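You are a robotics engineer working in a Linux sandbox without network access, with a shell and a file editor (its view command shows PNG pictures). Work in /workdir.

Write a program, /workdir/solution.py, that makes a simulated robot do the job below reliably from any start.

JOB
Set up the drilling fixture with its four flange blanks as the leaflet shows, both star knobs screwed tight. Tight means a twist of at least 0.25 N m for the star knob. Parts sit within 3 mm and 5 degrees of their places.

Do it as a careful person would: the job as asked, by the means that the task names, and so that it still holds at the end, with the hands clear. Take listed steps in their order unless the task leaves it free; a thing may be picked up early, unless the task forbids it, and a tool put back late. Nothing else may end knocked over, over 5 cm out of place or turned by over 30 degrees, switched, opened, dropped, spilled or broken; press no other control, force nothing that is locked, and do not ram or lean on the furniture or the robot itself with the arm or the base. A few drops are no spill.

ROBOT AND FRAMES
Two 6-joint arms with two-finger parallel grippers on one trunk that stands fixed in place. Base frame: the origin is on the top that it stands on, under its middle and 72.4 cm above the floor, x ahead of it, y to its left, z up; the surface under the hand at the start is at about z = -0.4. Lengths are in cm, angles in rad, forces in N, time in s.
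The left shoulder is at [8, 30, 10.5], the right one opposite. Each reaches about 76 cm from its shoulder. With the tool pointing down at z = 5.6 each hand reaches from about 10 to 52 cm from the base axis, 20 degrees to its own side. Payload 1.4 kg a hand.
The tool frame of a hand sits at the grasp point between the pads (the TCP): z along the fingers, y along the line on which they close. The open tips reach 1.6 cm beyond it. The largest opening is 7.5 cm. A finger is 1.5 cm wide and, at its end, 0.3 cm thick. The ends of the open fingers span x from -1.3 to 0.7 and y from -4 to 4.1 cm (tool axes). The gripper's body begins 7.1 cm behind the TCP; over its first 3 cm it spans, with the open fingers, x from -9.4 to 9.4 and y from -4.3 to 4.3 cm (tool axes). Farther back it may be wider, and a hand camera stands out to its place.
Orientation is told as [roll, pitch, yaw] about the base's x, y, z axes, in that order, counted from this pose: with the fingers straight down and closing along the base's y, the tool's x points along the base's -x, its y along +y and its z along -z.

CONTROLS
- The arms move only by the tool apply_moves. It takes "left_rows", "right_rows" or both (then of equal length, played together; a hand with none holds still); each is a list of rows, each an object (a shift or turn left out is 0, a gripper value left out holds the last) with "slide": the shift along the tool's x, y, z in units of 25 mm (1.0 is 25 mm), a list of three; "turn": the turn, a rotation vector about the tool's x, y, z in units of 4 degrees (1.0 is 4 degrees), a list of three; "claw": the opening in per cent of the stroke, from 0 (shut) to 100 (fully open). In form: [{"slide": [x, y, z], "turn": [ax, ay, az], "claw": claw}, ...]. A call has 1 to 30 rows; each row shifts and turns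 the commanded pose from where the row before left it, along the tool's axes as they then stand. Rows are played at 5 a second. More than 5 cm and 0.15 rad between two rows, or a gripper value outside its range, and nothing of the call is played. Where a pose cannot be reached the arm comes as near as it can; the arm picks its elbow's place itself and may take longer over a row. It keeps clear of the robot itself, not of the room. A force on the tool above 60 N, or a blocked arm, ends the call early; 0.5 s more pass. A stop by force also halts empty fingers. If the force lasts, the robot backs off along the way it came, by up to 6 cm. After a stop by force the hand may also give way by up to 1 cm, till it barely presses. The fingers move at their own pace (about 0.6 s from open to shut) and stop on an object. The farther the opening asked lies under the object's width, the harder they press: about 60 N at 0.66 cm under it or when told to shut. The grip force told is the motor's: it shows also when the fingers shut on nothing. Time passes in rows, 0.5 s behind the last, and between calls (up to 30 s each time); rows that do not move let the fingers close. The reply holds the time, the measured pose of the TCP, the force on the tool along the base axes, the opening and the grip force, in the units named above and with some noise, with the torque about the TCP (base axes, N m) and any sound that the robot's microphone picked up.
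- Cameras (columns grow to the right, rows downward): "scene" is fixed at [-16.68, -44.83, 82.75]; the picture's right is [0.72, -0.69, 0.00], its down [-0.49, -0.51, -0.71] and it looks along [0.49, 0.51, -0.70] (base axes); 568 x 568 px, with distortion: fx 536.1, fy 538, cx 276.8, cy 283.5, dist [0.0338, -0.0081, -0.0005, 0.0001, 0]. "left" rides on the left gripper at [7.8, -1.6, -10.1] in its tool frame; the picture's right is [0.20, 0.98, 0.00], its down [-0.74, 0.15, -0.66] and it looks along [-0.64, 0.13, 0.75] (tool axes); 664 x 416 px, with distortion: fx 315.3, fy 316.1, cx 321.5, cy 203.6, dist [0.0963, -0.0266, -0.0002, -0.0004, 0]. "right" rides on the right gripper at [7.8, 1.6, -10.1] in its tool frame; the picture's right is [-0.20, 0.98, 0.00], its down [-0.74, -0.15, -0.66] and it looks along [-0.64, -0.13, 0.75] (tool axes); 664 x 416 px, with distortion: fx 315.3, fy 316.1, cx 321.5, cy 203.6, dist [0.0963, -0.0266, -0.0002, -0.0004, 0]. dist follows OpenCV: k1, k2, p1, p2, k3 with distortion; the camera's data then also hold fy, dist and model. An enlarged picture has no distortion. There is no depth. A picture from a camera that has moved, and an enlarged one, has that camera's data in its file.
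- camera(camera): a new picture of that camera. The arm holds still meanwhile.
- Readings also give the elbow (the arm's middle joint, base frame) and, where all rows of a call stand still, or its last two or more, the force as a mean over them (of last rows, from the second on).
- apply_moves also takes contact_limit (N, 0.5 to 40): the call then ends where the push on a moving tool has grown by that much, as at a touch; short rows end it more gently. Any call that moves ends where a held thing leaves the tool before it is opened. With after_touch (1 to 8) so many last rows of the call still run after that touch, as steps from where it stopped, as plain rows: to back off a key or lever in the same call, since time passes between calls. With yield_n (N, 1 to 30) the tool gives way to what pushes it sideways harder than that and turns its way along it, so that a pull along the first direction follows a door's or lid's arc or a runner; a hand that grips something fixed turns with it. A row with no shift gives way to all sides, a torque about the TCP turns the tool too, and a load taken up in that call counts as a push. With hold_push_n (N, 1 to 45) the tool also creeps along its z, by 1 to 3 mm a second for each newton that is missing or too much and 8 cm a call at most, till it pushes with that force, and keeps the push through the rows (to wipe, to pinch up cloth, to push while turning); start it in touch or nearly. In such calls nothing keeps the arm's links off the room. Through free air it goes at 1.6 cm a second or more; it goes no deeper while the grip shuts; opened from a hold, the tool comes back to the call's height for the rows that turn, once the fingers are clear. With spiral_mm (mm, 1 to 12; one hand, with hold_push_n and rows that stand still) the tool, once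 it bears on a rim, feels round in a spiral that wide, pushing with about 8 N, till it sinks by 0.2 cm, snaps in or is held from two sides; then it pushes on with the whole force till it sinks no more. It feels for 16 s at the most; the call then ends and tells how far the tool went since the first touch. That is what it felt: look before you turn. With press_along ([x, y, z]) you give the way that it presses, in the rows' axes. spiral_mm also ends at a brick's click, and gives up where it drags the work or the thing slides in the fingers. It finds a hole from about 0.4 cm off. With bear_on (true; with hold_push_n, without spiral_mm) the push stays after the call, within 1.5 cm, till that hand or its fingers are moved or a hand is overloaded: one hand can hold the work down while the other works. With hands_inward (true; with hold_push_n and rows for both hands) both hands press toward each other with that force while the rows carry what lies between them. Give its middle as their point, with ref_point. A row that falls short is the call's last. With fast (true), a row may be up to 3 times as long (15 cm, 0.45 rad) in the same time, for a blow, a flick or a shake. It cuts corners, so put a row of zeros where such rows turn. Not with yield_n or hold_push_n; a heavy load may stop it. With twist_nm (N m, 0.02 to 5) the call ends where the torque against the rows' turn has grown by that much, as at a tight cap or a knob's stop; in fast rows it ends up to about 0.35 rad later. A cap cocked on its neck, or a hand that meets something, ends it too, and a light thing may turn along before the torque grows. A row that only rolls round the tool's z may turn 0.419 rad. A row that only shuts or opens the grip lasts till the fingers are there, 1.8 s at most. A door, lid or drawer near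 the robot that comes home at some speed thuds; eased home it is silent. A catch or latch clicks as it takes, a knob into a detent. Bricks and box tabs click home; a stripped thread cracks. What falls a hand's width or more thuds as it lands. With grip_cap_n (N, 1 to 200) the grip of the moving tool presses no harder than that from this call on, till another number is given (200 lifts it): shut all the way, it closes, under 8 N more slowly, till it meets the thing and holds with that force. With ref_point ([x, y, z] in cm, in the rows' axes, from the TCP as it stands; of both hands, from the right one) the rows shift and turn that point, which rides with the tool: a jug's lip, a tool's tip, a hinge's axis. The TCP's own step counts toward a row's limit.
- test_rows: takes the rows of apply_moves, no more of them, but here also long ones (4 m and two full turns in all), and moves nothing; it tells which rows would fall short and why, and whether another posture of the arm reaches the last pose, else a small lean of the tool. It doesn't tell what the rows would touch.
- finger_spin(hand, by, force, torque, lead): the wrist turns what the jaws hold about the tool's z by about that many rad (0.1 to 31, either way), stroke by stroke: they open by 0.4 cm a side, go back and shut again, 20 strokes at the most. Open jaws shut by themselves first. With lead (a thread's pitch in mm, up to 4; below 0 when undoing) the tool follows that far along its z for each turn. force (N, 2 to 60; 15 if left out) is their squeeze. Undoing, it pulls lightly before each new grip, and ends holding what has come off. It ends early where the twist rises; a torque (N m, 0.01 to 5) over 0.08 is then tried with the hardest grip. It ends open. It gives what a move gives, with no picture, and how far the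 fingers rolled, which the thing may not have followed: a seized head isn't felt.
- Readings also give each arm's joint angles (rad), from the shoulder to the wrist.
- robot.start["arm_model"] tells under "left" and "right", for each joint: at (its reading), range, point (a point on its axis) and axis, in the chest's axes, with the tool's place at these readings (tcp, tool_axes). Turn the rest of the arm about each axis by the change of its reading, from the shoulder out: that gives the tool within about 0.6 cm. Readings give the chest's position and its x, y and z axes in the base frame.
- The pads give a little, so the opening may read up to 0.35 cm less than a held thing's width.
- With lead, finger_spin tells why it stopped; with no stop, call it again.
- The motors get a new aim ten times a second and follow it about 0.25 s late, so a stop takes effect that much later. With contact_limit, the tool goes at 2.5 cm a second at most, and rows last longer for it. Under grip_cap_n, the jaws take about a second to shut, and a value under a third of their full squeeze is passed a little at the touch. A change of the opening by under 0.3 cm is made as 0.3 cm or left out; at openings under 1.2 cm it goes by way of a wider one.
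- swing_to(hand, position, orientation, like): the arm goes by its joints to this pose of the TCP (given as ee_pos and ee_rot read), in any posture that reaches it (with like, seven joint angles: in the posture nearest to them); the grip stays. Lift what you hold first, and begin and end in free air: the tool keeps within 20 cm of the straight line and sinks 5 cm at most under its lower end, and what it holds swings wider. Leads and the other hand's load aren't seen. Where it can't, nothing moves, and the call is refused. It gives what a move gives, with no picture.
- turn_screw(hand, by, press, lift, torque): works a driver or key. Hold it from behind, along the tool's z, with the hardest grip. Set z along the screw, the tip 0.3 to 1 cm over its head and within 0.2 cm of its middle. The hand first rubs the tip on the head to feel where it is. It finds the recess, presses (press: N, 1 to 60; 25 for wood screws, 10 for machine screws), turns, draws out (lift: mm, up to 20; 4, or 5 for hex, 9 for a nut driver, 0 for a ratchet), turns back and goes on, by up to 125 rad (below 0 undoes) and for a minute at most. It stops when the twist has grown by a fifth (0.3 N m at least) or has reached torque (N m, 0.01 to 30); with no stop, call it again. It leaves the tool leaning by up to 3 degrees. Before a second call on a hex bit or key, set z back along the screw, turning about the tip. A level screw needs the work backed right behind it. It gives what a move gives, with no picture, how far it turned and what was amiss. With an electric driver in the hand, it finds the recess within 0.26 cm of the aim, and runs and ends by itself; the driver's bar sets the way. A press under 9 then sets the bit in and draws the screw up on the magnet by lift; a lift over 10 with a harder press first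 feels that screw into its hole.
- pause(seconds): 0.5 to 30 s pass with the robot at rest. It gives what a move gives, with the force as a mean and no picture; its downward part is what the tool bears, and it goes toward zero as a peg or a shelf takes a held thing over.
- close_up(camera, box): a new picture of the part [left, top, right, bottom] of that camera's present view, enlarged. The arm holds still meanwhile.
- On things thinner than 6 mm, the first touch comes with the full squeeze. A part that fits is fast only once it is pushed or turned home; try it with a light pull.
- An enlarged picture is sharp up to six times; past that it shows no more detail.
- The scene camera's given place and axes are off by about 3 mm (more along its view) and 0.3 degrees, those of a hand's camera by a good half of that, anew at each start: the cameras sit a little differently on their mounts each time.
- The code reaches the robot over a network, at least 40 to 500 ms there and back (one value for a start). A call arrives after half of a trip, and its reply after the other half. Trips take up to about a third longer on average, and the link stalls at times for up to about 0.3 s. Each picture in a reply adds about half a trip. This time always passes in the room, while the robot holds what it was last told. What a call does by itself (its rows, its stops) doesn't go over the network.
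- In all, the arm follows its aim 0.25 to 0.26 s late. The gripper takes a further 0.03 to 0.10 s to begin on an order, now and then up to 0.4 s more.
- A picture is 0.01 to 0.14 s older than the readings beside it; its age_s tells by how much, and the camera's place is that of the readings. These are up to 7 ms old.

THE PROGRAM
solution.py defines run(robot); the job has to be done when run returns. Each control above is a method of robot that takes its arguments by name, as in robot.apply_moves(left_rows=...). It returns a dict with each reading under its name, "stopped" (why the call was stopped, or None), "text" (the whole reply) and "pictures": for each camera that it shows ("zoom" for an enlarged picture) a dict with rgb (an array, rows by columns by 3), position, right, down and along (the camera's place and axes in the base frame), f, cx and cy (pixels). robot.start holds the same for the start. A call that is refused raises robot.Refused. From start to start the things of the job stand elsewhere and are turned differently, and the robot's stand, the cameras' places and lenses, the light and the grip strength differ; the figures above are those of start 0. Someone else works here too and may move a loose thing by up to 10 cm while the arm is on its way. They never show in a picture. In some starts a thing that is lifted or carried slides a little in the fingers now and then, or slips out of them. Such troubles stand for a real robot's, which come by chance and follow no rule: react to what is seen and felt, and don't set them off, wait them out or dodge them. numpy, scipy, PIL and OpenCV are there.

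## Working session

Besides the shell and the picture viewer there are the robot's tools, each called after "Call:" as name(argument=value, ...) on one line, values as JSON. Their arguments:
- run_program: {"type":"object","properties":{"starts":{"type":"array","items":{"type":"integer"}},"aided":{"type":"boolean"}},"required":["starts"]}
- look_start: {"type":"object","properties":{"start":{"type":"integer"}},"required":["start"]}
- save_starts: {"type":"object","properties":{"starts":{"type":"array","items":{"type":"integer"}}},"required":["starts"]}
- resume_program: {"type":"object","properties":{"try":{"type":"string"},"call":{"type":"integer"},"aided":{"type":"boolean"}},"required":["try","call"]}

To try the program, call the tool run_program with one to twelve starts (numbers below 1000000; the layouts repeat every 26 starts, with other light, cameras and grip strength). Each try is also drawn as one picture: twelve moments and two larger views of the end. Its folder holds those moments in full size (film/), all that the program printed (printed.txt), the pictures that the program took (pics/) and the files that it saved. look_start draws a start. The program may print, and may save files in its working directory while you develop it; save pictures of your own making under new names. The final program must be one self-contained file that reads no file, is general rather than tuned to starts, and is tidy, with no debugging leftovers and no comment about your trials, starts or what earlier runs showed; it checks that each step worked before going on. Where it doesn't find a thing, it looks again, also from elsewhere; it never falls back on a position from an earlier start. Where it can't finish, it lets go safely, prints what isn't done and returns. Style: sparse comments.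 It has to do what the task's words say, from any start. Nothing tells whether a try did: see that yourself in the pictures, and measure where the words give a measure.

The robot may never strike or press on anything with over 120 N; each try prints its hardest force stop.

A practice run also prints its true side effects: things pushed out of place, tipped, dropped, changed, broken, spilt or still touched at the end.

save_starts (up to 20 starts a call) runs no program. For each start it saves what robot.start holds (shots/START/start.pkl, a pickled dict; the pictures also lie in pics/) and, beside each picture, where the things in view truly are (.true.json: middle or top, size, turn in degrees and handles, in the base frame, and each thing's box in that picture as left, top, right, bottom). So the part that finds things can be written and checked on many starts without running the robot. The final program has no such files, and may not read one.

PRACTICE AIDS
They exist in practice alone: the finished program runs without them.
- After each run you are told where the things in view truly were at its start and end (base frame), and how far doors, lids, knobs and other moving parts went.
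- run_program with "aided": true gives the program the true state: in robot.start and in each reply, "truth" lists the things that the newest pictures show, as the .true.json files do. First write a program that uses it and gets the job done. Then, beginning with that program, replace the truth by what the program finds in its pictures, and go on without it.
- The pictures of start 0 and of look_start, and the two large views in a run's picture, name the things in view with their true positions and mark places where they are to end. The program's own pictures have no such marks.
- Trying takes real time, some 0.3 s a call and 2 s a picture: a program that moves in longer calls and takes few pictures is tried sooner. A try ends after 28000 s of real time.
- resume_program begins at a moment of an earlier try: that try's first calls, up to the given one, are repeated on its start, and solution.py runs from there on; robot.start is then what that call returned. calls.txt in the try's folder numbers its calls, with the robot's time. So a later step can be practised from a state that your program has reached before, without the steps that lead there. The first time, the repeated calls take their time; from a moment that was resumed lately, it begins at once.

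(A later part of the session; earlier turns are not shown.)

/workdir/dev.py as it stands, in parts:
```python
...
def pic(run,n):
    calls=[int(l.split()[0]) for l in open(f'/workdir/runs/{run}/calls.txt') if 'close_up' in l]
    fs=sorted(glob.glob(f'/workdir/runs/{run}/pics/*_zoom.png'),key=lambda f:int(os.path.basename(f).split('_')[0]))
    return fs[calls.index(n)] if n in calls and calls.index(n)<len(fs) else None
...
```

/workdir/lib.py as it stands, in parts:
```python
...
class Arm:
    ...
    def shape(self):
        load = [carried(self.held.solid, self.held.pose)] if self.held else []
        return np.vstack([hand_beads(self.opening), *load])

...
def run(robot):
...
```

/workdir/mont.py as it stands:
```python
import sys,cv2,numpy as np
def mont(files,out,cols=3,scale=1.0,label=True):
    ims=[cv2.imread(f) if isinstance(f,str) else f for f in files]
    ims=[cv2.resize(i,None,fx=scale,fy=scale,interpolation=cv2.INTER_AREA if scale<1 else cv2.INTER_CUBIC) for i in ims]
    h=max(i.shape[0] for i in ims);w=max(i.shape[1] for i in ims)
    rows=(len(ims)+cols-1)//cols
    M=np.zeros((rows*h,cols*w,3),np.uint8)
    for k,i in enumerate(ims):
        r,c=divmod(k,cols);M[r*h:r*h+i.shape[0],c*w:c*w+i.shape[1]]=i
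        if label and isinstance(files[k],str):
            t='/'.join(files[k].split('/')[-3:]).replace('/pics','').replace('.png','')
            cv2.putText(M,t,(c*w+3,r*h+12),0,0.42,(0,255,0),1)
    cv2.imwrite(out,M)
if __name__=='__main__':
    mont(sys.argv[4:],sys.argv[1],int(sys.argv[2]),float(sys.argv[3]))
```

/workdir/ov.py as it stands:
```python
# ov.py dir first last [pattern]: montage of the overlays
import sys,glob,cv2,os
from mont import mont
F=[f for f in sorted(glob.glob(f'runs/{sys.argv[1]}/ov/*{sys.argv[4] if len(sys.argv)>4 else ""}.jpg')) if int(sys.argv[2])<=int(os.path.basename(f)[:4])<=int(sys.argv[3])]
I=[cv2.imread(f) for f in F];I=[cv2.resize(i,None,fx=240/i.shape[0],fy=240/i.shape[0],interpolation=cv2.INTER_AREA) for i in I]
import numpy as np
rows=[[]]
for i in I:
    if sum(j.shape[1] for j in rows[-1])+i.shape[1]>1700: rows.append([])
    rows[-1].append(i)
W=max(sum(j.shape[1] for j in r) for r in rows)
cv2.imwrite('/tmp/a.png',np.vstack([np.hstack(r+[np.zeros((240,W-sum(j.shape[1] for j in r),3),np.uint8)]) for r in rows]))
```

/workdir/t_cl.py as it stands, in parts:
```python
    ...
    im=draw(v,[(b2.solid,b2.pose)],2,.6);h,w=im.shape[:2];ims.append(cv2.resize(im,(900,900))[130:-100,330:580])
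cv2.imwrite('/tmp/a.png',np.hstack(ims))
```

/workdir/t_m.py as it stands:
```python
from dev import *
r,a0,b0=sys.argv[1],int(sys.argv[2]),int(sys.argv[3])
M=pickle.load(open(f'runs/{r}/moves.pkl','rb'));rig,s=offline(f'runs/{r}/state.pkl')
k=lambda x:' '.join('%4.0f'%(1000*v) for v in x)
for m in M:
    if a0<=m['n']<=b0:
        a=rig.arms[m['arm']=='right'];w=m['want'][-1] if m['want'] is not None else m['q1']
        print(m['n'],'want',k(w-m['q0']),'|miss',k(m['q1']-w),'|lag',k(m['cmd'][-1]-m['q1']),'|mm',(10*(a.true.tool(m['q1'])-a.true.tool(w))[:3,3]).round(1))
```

```bash
cd /workdir; wc -l src/*.py
```

```text
    94 src/10_base.py
    82 src/20_kin.py
    96 src/25_clear.py
   166 src/30_shapes.py
    47 src/35_parts.py
   174 src/40_view.py
    94 src/50_room.py
    68 src/55_calib.py
    64 src/58_route.py
   357 src/60_arm.py
    96 src/65_find.py
   246 src/70_spot.py
   191 src/75_survey.py
   189 src/80_plan.py
   293 src/85_handle.py
   125 src/87_knob.py
    94 src/90_job.py
    28 src/95_run.py
  2504 total
```

View /workdir/runs/035_start134/film.png

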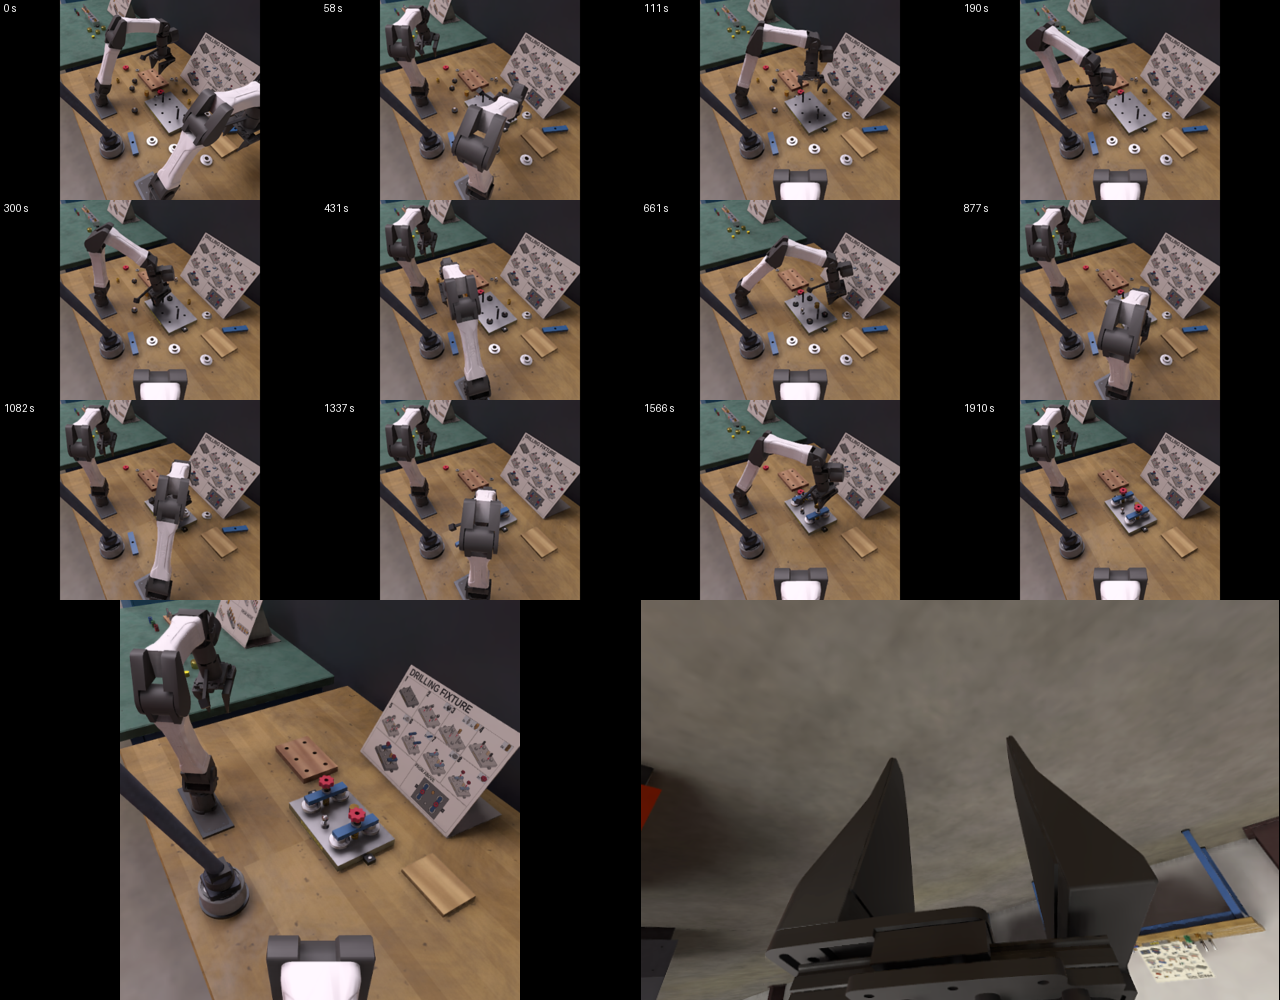

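```bash
cd /workdir && sed -n 238,256p runs/035_start150/log.txt | cut -c1-220; tail -5 runs/035_start134/log.txt | cut -c1-220
```

```text
368 666s   note 24. 4. 22.; ['spring']
369 671s   travel right lag 15. -8. 18. -16. -27. 9.;
370 671s   note 9. -20. 17.; ['spring']
371 676s   travel right lag -8. -12. -18. 13. 21. 17.;
372 676s   note 19. -32. 20.; []
372 676s PICK spring right 46.4 -20.1 2.6; lean 7 w 2.2 price 1.9 -> 7. -0. 1.5;
373 682s   travel right lag -6. 12. -8. -20. -18. -15.;
374 682s   spot spring 0.65 0.78 moved -0.15 -0.11 -0.57; tilt 5 low 0.25
376 684s   spot spring 0.52 0.74 moved 0.11 0.2 -0.22; tilt 5 low 0.03
381 692s   settle -0.3 1.6 -4.9 -0.5 0.6 -0.2;
384 695s PRINT Trying again: the spring does not show between the fingers
385 698s STOP stopped in row 5 (right hand): the arm was blocked (hand on something outside); the commanded pose is now the measured one
385 698s PRINT Trying again: the right arm fell short (stopped in row 5 (right hand): the arm was blocked (hand on something outside); the commanded pose is now the measured one)
388 702s   travel right lag 3. -10. 1. -4. 7. 10.;
389 702s   note 38. -25. 14.; []
389 702s PICK spring right 47.2 -14.8 1.8; lean 7 w 2.2 price 0.2 -> 7. -0. 1.5;
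390 706s   travel right lag 5. 23. -18. 10. -14. -15.;
391 706s   spot spring 0.83 0.93 moved -0.13 -0.27 0.03; tilt 0 low -0.13
393 709s   spot spring 0.73 0.90 moved 0.06 -0.14 0.01; tilt 0 low -0.12
1018 1904s   DONE knob 0.84 1.00 0.1 -0.3 0.9 0.3 -0.2 -32.5;
1018 1904s PRINT A star knob is tight at 0.00 N m.
1018 1904s PRINT A star knob is tight at 0.00 N m.
1019 1910s   travel left lag 11. -12. 24. -11. -17. -11.;
1020 1910s PRINT real 2536 calls 1020 troubles 14 leant 0 blocked 0
```

```bash
cd /workdir && sed -n 225,250p runs/035_start150/log.txt | cut -c1-200; sed -n 378,390p runs/035_start150/calls.txt | cut -c1-260; python t_m.py 035_start150 376 388 2>&1 | cut -c1-200 | head -40
```

```text
349 632s   settle -0.3 0.5 -0.5 0.1 -0.2 -0. ;
352 636s   held 0.56 0.61 change -0.6 0. -0.5 0.4 -0.8 -0.1; vs plan 0.2 0. 0.3; open 1.76
355 641s PRINT Trying again: TEST SLIP spring
357 644s   travel right lag -1. -2. -3. 2. 2. -2.;
358 644s   note 21. -12. 21.; ['spring']
360 644s   note -10. -92. 132.; ['spring']
361 644s   note -10. -92. 132.; ['spring']
362 644s   note -10. -92. 132.; ['spring']
363 644s   note -10. -92. 132.; ['spring']
364 644s   note -10. -92. 132.; ['spring']
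365 644s   note -10. -92. 132.; ['spring']
366 644s   note -10. -92. 132.; ['spring']
367 666s   travel right lag 5. 21. -23. -14. 19. -16.;
368 666s   note 24. 4. 22.; ['spring']
369 671s   travel right lag 15. -8. 18. -16. -27. 9.;
370 671s   note 9. -20. 17.; ['spring']
371 676s   travel right lag -8. -12. -18. 13. 21. 17.;
372 676s   note 19. -32. 20.; []
372 676s PICK spring right 46.4 -20.1 2.6; lean 7 w 2.2 price 1.9 -> 7. -0. 1.5;
373 682s   travel right lag -6. 12. -8. -20. -18. -15.;
374 682s   spot spring 0.65 0.78 moved -0.15 -0.11 -0.57; tilt 5 low 0.25
376 684s   spot spring 0.52 0.74 moved 0.11 0.2 -0.22; tilt 5 low 0.03
381 692s   settle -0.3 1.6 -4.9 -0.5 0.6 -0.2;
384 695s PRINT Trying again: the spring does not show between the fingers
385 698s STOP stopped in row 5 (right hand): the arm was blocked (hand on something outside); the commanded pose is now the measured one
385 698s PRINT Trying again: the right arm fell short (stopped in row 5 (right hand): the arm was blocked (hand on something outside); the commanded pose is now the measured one)
378 687.3 s apply_moves
379 688.8 s apply_moves
380 690.2 s apply_moves
381 691.6 s apply_moves
382 693.3 s apply_moves
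383 695.1 s apply_moves
384 695.3 s close_up
385 698.1 s apply_moves
386 699.6 s apply_moves
387 700.5 s swing_to
388 702.1 s apply_moves
389 702.2 s close_up
390 706.3 s apply_moves
376 want    1    4   26  -41   -3   -2 |miss    1   -3  -20   29    1    0 |lag    2   18   37  -46  -18  -11 |mm [-1.3  0.2  6.1]
377 want    0   16    0   -9    0    0 |miss    2  -16    0    9    0    1 |lag   -1   33    2  -29   -1   -2 |mm [-1.3  0.5  6.1]
378 want    0   16    0   -9   -6    0 |miss    0  -15    0    9    4    1 |lag    0   42    2  -34  -22   -2 |mm [-1.3  0.4  5.8]
379 want    0   15    0   -9    0    0 |miss   -1  -14   -0    9    4   -1 |lag    1   51    3  -40   -5   -0 |mm [-1.2  0.1  5.5]
380 want    0   14    0   -8    0    0 |miss    0   -9   -6   14    0    0 |lag    0   56    8  -47   -1   -1 |mm [-1.3 -0.2  4.8]
381 want    2   -4   -3   22   24   -8 |miss    0    0    0    0    0    0 |lag   -2   -4    3  -24  -24    7 |mm [0. 0. 0.]
382 want   -3    8  -21   28   -3    6 |miss    0    0    0    0    0    0 |lag   -9  -56  -80   60  -42   15 |mm [0. 0. 0.]
384 want  789 -606  648  -95  -46 -530 |miss -771  465 -603   -0   55  508 |lag  778 -483  620  -17  -73 -524 |mm [ 287.8 -122.8   12.2]
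385 want  -19   78    3   55   -3   17 |miss    0    0    0    0    0    0 |lag   19 -100  -38  -20    3  -17 |mm [0. 0. 0.]
387 want    1   -0    0   -0    1    2 |miss    0    1    1   -1    0    0 |lag    3  -10    1   -4    7   10 |mm [-0.1  0.1 -0.8]
```

```bash
cd /workdir && cat src/85_handle.py
```

```text
# ---------------------------------------------------------------- handling the parts

GRIP_FORCE = 30
STAND_OFF = 0.6


class Seat(Site):
    """A part's place on the fixture. It slides there by 'depth' from where it engages, the last 'slack' by itself."""
    care = 45

    def __init__(self, plate, kind, at, height, depth, slack):
        super().__init__(kind, plate @ frame([*at, height], about(2, PI / 2)))
        self.depth, self.slack, self.rise = depth, slack, depth + 1.5

    def holds(self, thing):
        off = difference(self.pose, resting(thing) if self.kind in ('washer', 'spring') else thing.pose)
        return (thing.kind == self.kind and norm(off[:2]) < 0.3 and abs(off[2]) < 0.25 + self.slack / 2 and
                abs(thing.pose[2, 2]) > 0.99)


def nearest(poses, to):
    return poses[np.einsum('kij,ij->k', poses[:, :3, :3], to[:3, :3]).argmax()]


def resting(thing):
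    """The part's pose, freed of a tilt that is only the fit's scatter."""
    pose = thing.pose
    if thing.kind in ('washer', 'spring') and pose[2, 2] < -0.3:
        pose = thing.flipped().pose
    return swayed(thing.solid, pose, np.r_[0, 0, 0, rotvec(turn_onto(pose[:3, 2], EZ))]) if pose[2, 2] > 0.955 else pose


def site_of(room, thing):
    pose = resting(thing)
    site = Site(thing.kind, shifted(pose, max(room.level - apply(pose, thing.solid.hull)[:, 2].min(), 0) * EZ), thing)
    x, y, z = apply(inverse(room.plate), pose[:3, 3])
    if cdist([(x, y)], STUDS).min() < 0.7:
        site.rise = max(site.rise, STUD_HEIGHT + 1.2 - z)
    return site


def spot(survey, arm, thing):
    """Looks at a loose part from close by and brings its pose up to date."""
    room, centre = arm.room, thing.centre()
    view = arm.look(centre, thing.solid.reach + 3.5)
    view = unexplained(room, view) if room.over_plate(centre) else room.bare(view)
    near = view.facing(centre, 1.5 * thing.solid.reach, 24)
    starts = [thing.pose @ frame(x * EX) for x in ((0, -1.2, 1.2) if thing.kind == 'clamp' else [0])]
    found = max((refit(near, Thing(thing.kind, pose), room.near(thing)) for pose in starts), key=lambda t: t.merit)
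    rival = found.score < 0.7 and identify(room, view, centre, [thing.kind], 2.2)
    if rival and rival.merit > 1.1 * found.merit and all(
            norm(other.centre() - rival.centre()) > 1.5 for other in room.loose
            if other is not thing and other.kind == thing.kind):
        found = rival
    if thing.kind in ('pin', 'clamp'):
        found = right_way_up(near, found, room.near(thing))
    if found.score < 0.42 or found.shown < min(0.25, 0.7 / thing.solid.reach) or not room.has_room_for(found):
        survey.refute(thing)
        survey.note(arm.look())
        raise Trouble('the %s is not where it was' % thing.kind)
    moved = norm(found.centre() - centre) + 5 * angle_between(resting(found)[:3, 2], resting(thing)[:3, 2])
    thing.pose, thing.eye, thing.quality, thing.weight = found.pose, found.eye, found.quality, max(thing.weight, 0.6)
    return moved


def approach(survey, move):
    """Takes the open hand to above the part; returns whether the move still suits what it sees there."""
    arm, thing = move.arm, move.source.thing
    blocks = arm.room.blocks(without=[thing])
    opening = min((min(move.width + extra, arm.STROKE) for extra in (1.0, 1.4, 2.0)),
                  key=lambda o: crowding(placed(move.tool[None], wary_hand(o)), blocks)[0] - o -
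                  9 * min(arm.body_clearance(arm.joints_for(move.tool), hand_beads(o), []), 2.5))
    arm.rig.use(arm)
    arm.travel(arm.joints_for(shifted(move.tool, move.source.rise * way_out(move.tool))), opening)
    moved = spot(survey, arm, thing)
    tool = nearest(site_of(arm.room, thing).poses() @ inverse(move.hold), move.tool)
    before, now = price_approach(arm, np.array([move.tool, tool]), np.full(2, move.width), move.source.rise, blocks)
    suits = moved < 3 and (now < before + 12 or moved < 0.7 + 0.4 * thing.setbacks)
    thing.setbacks += not suits
    return suits


def pick(survey, move):
    arm, thing, out, opening = move.arm, move.source.thing, way_out(move.tool), move.arm.opening

    def aim():
        return nearest(Site(thing.kind, resting(thing), thing).poses() @ inverse(move.hold), move.tool)

    tool = aim()
    try:
        arm.glide([shifted(tool, 0.9 * move.source.rise * out), shifted(tool, 0.9 * out)])
        if spot(survey, arm, thing) > 1.3:
            raise Trouble('the %s has moved' % thing.kind)
        tool = aim()
        arm.settle(tool, 0.2 if move.awkward else 0.12)
        arm.grip(0, grip_cap_n=GRIP_FORCE)
        if not any(-0.55 < arm.opening - grip[0] < 0.35 + 0.8 * move.awkward for grip in GRIPS[thing.kind]):
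            arm.grip(opening)
            raise Trouble('the fingers missed the %s' % thing.kind)
        arm.held = Thing(thing.kind, inverse(arm.pose()) @ tool @ move.hold)
        arm.held.pose[1, 3], arm.held.width, arm.held.score = move.hold[1, 3], arm.opening, 0.6
        survey.last_taken = thing.kind
        survey.forget(thing)
    finally:
        arm.glide([shifted(tool, move.source.rise * out)], free=False)
    measure_held(arm)


def line_of_sight(arm):
    return unit(arm.held.centre() - arm.calibration.mount[:3, 3])


def measure_held(arm):
    """Finds out how the part sits between the fingers; returns how far it has slid."""
    held = arm.held
    if not arm.holds_on():
        raise Trouble('the %s has slipped out' % held.kind)
    view = arm.look(apply(arm.pose(), held.centre()), 1.3 * held.solid.reach + 1.3)
    view.pose = arm.calibration.mount
    near = view.facing(held.centre(), held.solid.reach + 1.3, 40)
    covers = [Thing(t.kind, inverse(arm.pose()) @ t.pose, t.solid) for t in arm.room.furniture if t.kind == 'stud']
    axis = held.pose[:3, 2]
    square = swayed(held.solid, held.pose, np.r_[0, 0, 0, rotvec(turn_onto(axis, axis * [1, 0, 1]))])
    likely = [held.pose] + [square] * (abs(held.pose[1, 2]) > 0.08).item()
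    if held.kind == 'knob':
        likely += [held.pose @ frame(R=about(2, turn)) for turn in (-0.26, 0.26)]
    others = [frame([x, 0, 1.2 + z], about(1, turn)) @ shifted(square, -1.2 * EZ)
              for x, z, turn in itertools.product((0, -0.4, 0.4), (0, 0.4, -0.4, 0.8), (0, -0.25, 0.25))]
    along = (EX if held.kind == 'clamp' else EZ) * held.solid.reach
    others += [square @ frame(share * along) for share in np.linspace(-0.65, 0.65, 14)]
    sigma = (0.3, 0.05, 0.3, 0.03, 0.12, 0.05)
    fits = [refit(near, held, covers, sigma, 0.07, 1.0)]
    for starts in (likely, others):
        fits += [refit(near, Thing(held.kind, pose), covers, sigma, 0.25, 1.0) for pose in starts]
        best = max(fits, key=lambda found: found.score + 0.02 * (found in fits[:2]))
        if best.score > max(0.75 * held.score, 0.38):
            break
    if best.score < 0.3:
        raise Trouble('the %s does not show between the fingers' % held.kind)
    step, sight = best.centre() - held.centre(), line_of_sight(arm)
    turn = angle_between(best.pose[:3, 2], held.pose[:3, 2])
    scatter = 0.5 * (step @ sight) * sight * (norm(np.cross(step, sight)) < 0.07)
    held.pose, held.score = shifted(best.pose, -scatter), best.score
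    return norm(step) + 4 * turn


def bring(arm, site, check=True):
    """Carries the held part to above a site; returns the tool's pose for setting it down there."""
    for _ in range(3):
        (price,), (tool,) = price_site(arm, site, arm.held.pose[None], np.array([arm.opening]))
        if price >= NEVER:
            raise Trouble('the %s cannot be set down as it is held' % site.kind)
        arm.travel(arm.joints_for(shifted(tool, site.rise * EZ)))
        if not check or measure_held(arm) < 0.4:
            break
    return nearest(site.poses() @ inverse(arm.held.pose), tool)


def let_go(arm, rise):
    held, arm.held = arm.held, None
    thing = Thing(held.kind, arm.pose() @ held.pose)
    arm.grip(min(held.width + 1.2, arm.STROKE))
    arm.glide([shifted(arm.pose(), rise * way_out(arm.pose()))], free=False)
    return thing


def put_down(survey, arm, site, check=True):
    tool = bring(arm, site, check)
    arm.glide([shifted(tool, 0.7 * EZ)], free=False)
    arm.glide([shifted(tool, -0.2 * EZ)], step=0.2, free=False)
    thing = let_go(arm, site.rise)
    thing.quality, thing.eye = survey.SETTLED / 2, arm.pose()[:3, 3]
    survey.add(thing)
    spot(survey, arm, thing)


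def misfit(arm, seat, above):
    """Shift and turn, in the base's axes, from the held part to a pose above its seat."""
    part = arm.pose() @ arm.held.pose
    R = nearest(seat.poses(), part)[:3, :3] if seat.kind == 'clamp' else upright(part)[:3, :3]
    return np.r_[seat.pose[:3, 3] + above * EZ - part[:3, 3], rotvec(R @ part[:3, :3].T)]


def tool_over(arm, seat, above):
    part, off = arm.pose() @ arm.held.pose, misfit(arm, seat, above)
    return frame(part[:3, 3] + off[:3], rot(off[3:]) @ part[:3, :3]) @ inverse(arm.held.pose)


def line_up(arm, seat):
    """Sets the joints so that lowering the shoulder alone takes the part into its seat's mouth."""
    mouth = {'washer': 0.035, 'knob': 0.04, 'clamp': 0.045}.get(seat.kind, 0.06)
    allowed = np.array([mouth, mouth, 1, 0.02, 0.02, 0.02 if seat.kind == 'clamp' else 1])
    for attempt in range(12):
        off = misfit(arm, seat, seat.depth)
        J = arm.jacobian((arm.pose() @ arm.held.pose)[:3, 3])
        swept = (np.eye(6) - np.outer(J[:, 1] / J[2, 1], np.eye(6)[2])) / (allowed * (1 + attempt / 8))[:, None]
        if norm(swept @ off) < 1.2 and off[2] < -0.1:
            return
        step = fewest_joints(swept @ J, swept @ off,
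                             ([5], [3, 5], [4, 5], [3, 4, 5], [0, 3, 4, 5], [2, 3, 4, 5], [0, 2, 3, 4, 5]))
        gap = J[2] @ step - off[2]
        if not 0.25 < gap < 1.0:
            step[1] = (STAND_OFF - gap) / J[2, 1]
        arm.move([arm.q + step])
        arm.sight_plate(arm.look(), learn=False)


def lower_shoulder(arm, by):
    tip = (arm.pose() @ arm.held.pose)[:3, 3]
    step = -by / arm.jacobian(tip)[2, 1] * np.eye(6)[1]
    arm.play(arm.led(np.linspace(arm.q, arm.q + step, 3 + int(abs(by) / 0.25))[1:]))


def engage(arm, seat):
    """Brings the held part into the mouth of its seat, feeling along the way in which the camera is least sure."""
    if not arm.sight_plate(arm.look()):
        raise Trouble('the plate does not show')
    arm.regain_track()
    for farther in (0, 0.12, -0.15, 0.32, -0.35, 0, 0.55, -0.55):
        arm.glide([tool_over(arm, seat, seat.depth + STAND_OFF)])
        arm.sight_plate(arm.look(), learn=False)
        measure_held(arm)
        seen, arm.held.pose = arm.held.pose, shifted(arm.held.pose, farther * line_of_sight(arm))
        line_up(arm, seat)
        for push in (0.5, 0.9):
            lower_shoulder(arm, push + max(farther, 0) - misfit(arm, seat, seat.depth)[2])
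            if misfit(arm, seat, seat.depth)[2] > 0.3 + 0.7 * max(farther, 0):
                return
        arm.held.pose = seen
        arm.glide([shifted(arm.pose(), 0.9 * EZ)], free=False)
    raise Trouble('the %s does not find its seat' % seat.kind)


def push_home(arm, seat):
    """Slides the engaged part down, rocking it where it sticks."""
    track = tool_over(arm, seat, 0)

    def tool_at(height):
        return shifted(track, (seat.pose[2, 3] + height - (track @ arm.held.pose)[2, 3]) * EZ)

    if seat.depth > 1.5:
        arm.glide([tool_at(1.0)], step=0.4, free=False)
    for push, rocking in ((0.1, 0), (0.6, 0), (0.8, 0.03), (1.4, 0.06)):
        if rocking:
            goal = tool_at(-misfit(arm, seat, 0)[2] - push)
            ways = [rocking * about(2, a)[0] for a in np.arange(0, 4 * PI, 1.0)]
            arm.glide([frame(goal[:3, 3] + 4 * way, rot(way) @ goal[:3, :3]) for way in ways], step=0.3, free=False)
        arm.glide([tool_at(seat.slack - push)], step=0.2, free=False)
        arm.sight_plate(arm.look(), learn=False)
        measure_held(arm)
        off = misfit(arm, seat, 0)
        if norm(off[:2]) > 0.9:
            break
        if -off[2] < 0.12 + 1.5 * seat.slack + min(push, 0.8) / 3:
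            return
        if seat.kind == 'clamp':
            track = tool_over(arm, seat, 0)
    raise Trouble('the %s does not go home' % seat.kind)


def inspect(arm, thing):
    """What the hand camera shows of a part on the fixture."""
    arm.sight_plate(arm.look(), learn=False, extra=[thing])
    near = arm.look(thing.centre(), thing.solid.reach + 1.5).facing(thing.centre(), thing.solid.reach + 1, 30)
    starts = [thing.pose]
    if thing.kind == 'knob':
        starts = [thing.pose @ frame(z * EZ, about(2, turn)) for z in (0, 0.4, -0.4) for turn in (0, -0.26, 0.26)]
    return max((refit(near, Thing(thing.kind, pose), arm.room.near(thing), (0.1, 0.1, 0.3, 0.03, 0.03, 0.15), 0.25)
                for pose in starts), key=lambda found: found.score)


def fit(survey, arm, seat):
    tool = bring(arm, seat)
    try:
        engage(arm, seat)
        push_home(arm, seat)
    except Trouble:
        if arm.holds_on():
            arm.failures.append(tool)
            arm.rise_to(tool[2, 3] + seat.rise)
            raise
    least = 0.3 if arm.holds_on() else 0.55
    let_go(arm, max(seat.rise, 3))
    found = inspect(arm, Thing(seat.kind, seat.pose))
    if found.score < least or not seat.holds(found):
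        survey.doubt(seat.centre(), 8)
        if found.score > 0.55:
            survey.add(found)
        survey.note(arm.look())
        raise Trouble('the %s does not sit right' % seat.kind)
    arm.room.fitted.append(Thing(seat.kind, seat.pose))
```

```bash
cd /workdir && ls runs/035_start150/pics | grep -E "^(37[0-9]|38[0-9]|39[0-3])" | grep -v json; ls runs/035_start150/ov | grep -E "^0?(37[0-9]|38[0-9]|39[0-3])"; python ov.py 035_start150 372 393
```

```text
370_zoom.png
371_zoom.png
374_zoom.png
375_zoom.png
377_zoom.png
379_zoom.png
382_zoom.png
383_zoom.png
386_zoom.png
387_zoom.png
389_zoom.png
391_zoom.png
0374_spot.jpg
0376_spot.jpg
0391_spot.jpg
0393_spot.jpg
```

```bash
cd /workdir && cat src/90_job.py src/95_run.py
```

```text
# ---------------------------------------------------------------- the job

# The leaflet's steps: part, places, height above the plate, and the seat's depth and slack.
STEPS = [('pin', PIN_HOLES, -1.4, 1.4, 0), ('ball', [BALL_HOLE], -1.4, 1.4, 0), ('puck', [PUCK_HOLE], -1.4, 1.4, 0),
         ('spring', STUDS, 0, STUD_HEIGHT, 0.45), ('flange', PIN_HOLES, 1.0, 1.3, 0.05),
         ('clamp', STUDS, 2.6, STUD_HEIGHT - 3.2, 0.05), ('washer', STUDS, 4.5, STUD_HEIGHT - 4.5, 0.35),
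         ('knob', STUDS, THREAD_START, STUD_HEIGHT - THREAD_START, 0.1)]


def next_move(survey, seats):
    """The best move toward filling the seats: straight there, by way of the table, or of a part that is in the way."""
    rig = survey.rig
    planner, loose = Planner(rig), [site_of(rig.room, thing) for thing in rig.room.loose]
    sources = [site for site in loose if site.kind == seats[0].kind]
    sources = [site for site in sources if rig.room.over_plate(site.centre())] or sources
    if not sources:
        raise Trouble('no %s is to be found' % seats[0].kind)
    moves = [[planner.carry(source, seat) for seat in seats] for source in sources]
    pairs = zip(*linear_sum_assignment([[min(move.price, 40) for move in row] for row in moves]))
    best = min((moves[i][j] for i, j in pairs),
               key=lambda move: move.price + 2 * (move.price < NEVER and move.arm.parked))
    if best.price > 22:
        best = cheapest(best, *(planner.relay(source, seats, planner) for source in sources))
    if best.price > 30:
        best = cheapest(best, *(Planner(rig, awkward=True).relay(source, seats, planner) for source in sources))
    if best.price > 90:
        for site in loose:
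            if 0 < min(norm(site.centre() - other.centre()) for other in sources + seats) < SOLIDS[site.kind].reach + 5:
                targets = planner.free_sites(site.kind, LAYING_TILTS[site.kind], 12)
                move = cheapest(*(planner.carry(site, target) for target in targets))
                move.price += 70
                best = cheapest(best, move)
    if best.price >= NEVER:
        for source in sources:
            source.thing.setbacks += 1
            if source.thing.weight < survey.SETTLED or source.thing.setbacks > 5:
                survey.refute(source.thing)
        raise Trouble('no %s can be taken to its place' % seats[0].kind)
    return best


def lay_aside(survey, arm):
    sites = Planner(arm.rig).free_sites(arm.held.kind, LAYING_TILTS[arm.held.kind], 40)
    put_down(survey, arm, min(sites, key=lambda site: price_site(
        arm, site, arm.held.pose[None], np.array([arm.opening]))[0][0] - 3 * site.pose[2, 2]), check=False)


def recover(survey, arm):
    """After a mishap: looks for a part that the hand has lost, or lays down one that it still has."""
    if arm.holds_on():
        lay_aside(survey, arm)
    elif arm.held:
        kind, arm.held, pose = arm.held.kind, None, arm.pose()
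        survey.doubt(pose[:3, 3], 11)
        arm.rise_to(max(arm.room.level + 7.5, pose[2, 3] + 0.5))
        arm.travel(arm.q, arm.STROKE)
        survey.note(arm.look())
        survey.complete([kind], 5)


def fill(survey, seats):
    """Fits parts to the seats of one step, and strikes those off that are done."""
    rig, vain_searches = survey.rig, 0
    for _ in range(4 * len(seats) + 24):
        try:
            for arm in rig.arms:
                recover(survey, arm)
            for seat, thing in itertools.product(list(seats), rig.room.loose):
                if seat.holds(thing) and seat in seats:
                    rig.room.fitted.append(Thing(seat.kind, seat.pose))
                    survey.forget(thing)
                    seats.remove(seat)
            if not seats:
                return
            if not any(thing.kind == seats[0].kind and thing.weight > survey.SURE for thing in rig.room.loose):
                vain_searches += not survey.complete([seats[0].kind])
            if vain_searches > 8:
                break
            move = next_move(survey, seats)
            move.arm.failures.append(move.tool)
            if approach(survey, move):
                pick(survey, move)
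                if move.target in seats:
                    fit(survey, move.arm, move.target)
                    seats.remove(move.target)
                else:
                    put_down(survey, move.arm, move.target)
            move.arm.failures.pop()
        except Trouble as trouble:
            print('Trying again:', trouble)
    if seats:
        raise Trouble('a %s could not be fitted' % seats[0].kind)


def stand_clear(survey, arm):
    """Lays down what the hand still holds and takes the arm out of the way."""
    for _ in range(3):
        with contextlib.suppress(Trouble):
            if arm.holds_on():
                lay_aside(survey, arm)
            if not arm.parked:
                arm.park()


def run(robot):
    rig, survey, tight = Rig(robot), None, 0
    try:
        survey = look_round(rig)
        for kind, places, *measures in STEPS:
            fill(survey, [Seat(rig.room.plate, kind, at, *measures) for at in places])
        for knob in [thing for thing in rig.room.fitted if thing.kind == 'knob']:
            print('A star knob is tight at %.2f N m.' % Turner(rig, knob).tighten())
            tight += 1
    except Trouble as trouble:
        left = {kind: count - sum(thing.kind == kind for thing in rig.room.fitted) for kind, count in COUNTS.items()}
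        print('Stopped: %s.' % trouble)
        print('Not done:', ', '.join(['fit %d x %s' % (count, kind) for kind, count in left.items() if count] +
                                     ['tighten %d x knob' % (COUNTS['knob'] - tight)]))
    for arm in rig.arms:
        stand_clear(survey, arm)
```

```bash
cd /workdir && cat > t_z.py <<'EOF'
from dev import *
import cv2, numpy as np
ims=[]
for n in (372,374,376,384,389,391):
    try:
        im=pic('035_start150',n)
        if isinstance(im,dict): im=im['rgb']
        im=np.array(im)
        h,w=im.shape[:2]
        im=cv2.resize(im,(int(w*400/h),400))
        pad=np.zeros((400,660,3),np.uint8); pad[:,:min(660,im.shape[1])]=im[:,:660]
        cv2.putText(pad,str(n),(5,20),0,0.7,(255,255,0),2)
        ims.append(pad)
    except Exception as e: print(n,e)
while len(ims)%2: ims.append(np.zeros_like(ims[0]))
out=np.vstack([np.hstack(ims[i:i+2]) for i in range(0,len(ims),2)])
cv2.imwrite('/tmp/a.png',out[:,:,::-1])
EOF
python t_z.py
```

```text
372 not enough values to unpack (expected 2, got 0)
374 not enough values to unpack (expected 2, got 0)
376 not enough values to unpack (expected 2, got 0)
384 not enough values to unpack (expected 2, got 0)
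389 not enough values to unpack (expected 2, got 0)
391 not enough values to unpack (expected 2, got 0)Traceback (most recent call last):
  File "/workdir/t_z.py", line 16, in <module>
    out=np.vstack([np.hstack(ims[i:i+2]) for i in range(0,len(ims),2)])
    return _nx.concatenate(arrs, 0, dtype=dtype, casting=casting)
           ~~~~~~~~~~~~~~~^^^^^^^^^^^^^^^^^^^^^^^^^^^^^^^^^^^^^^^
ValueError: need at least one array to concatenate
```

```bash
cd /workdir && python - <<'EOF'
from dev import *
fs=[pic('035_start150',n) for n in (372,374,376,384,389,391)]
print(' '.join(fs))
import subprocess
subprocess.run(['python','mont.py','/tmp/a.png','3','0.6']+fs)
EOF
```

```text
/workdir/runs/035_start150/pics/417_zoom.png /workdir/runs/035_start150/pics/419_zoom.png /workdir/runs/035_start150/pics/421_zoom.png /workdir/runs/035_start150/pics/429_zoom.png /workdir/runs/035_start150/pics/434_zoom.png /workdir/runs/035_start150/pics/436_zoom.png
```

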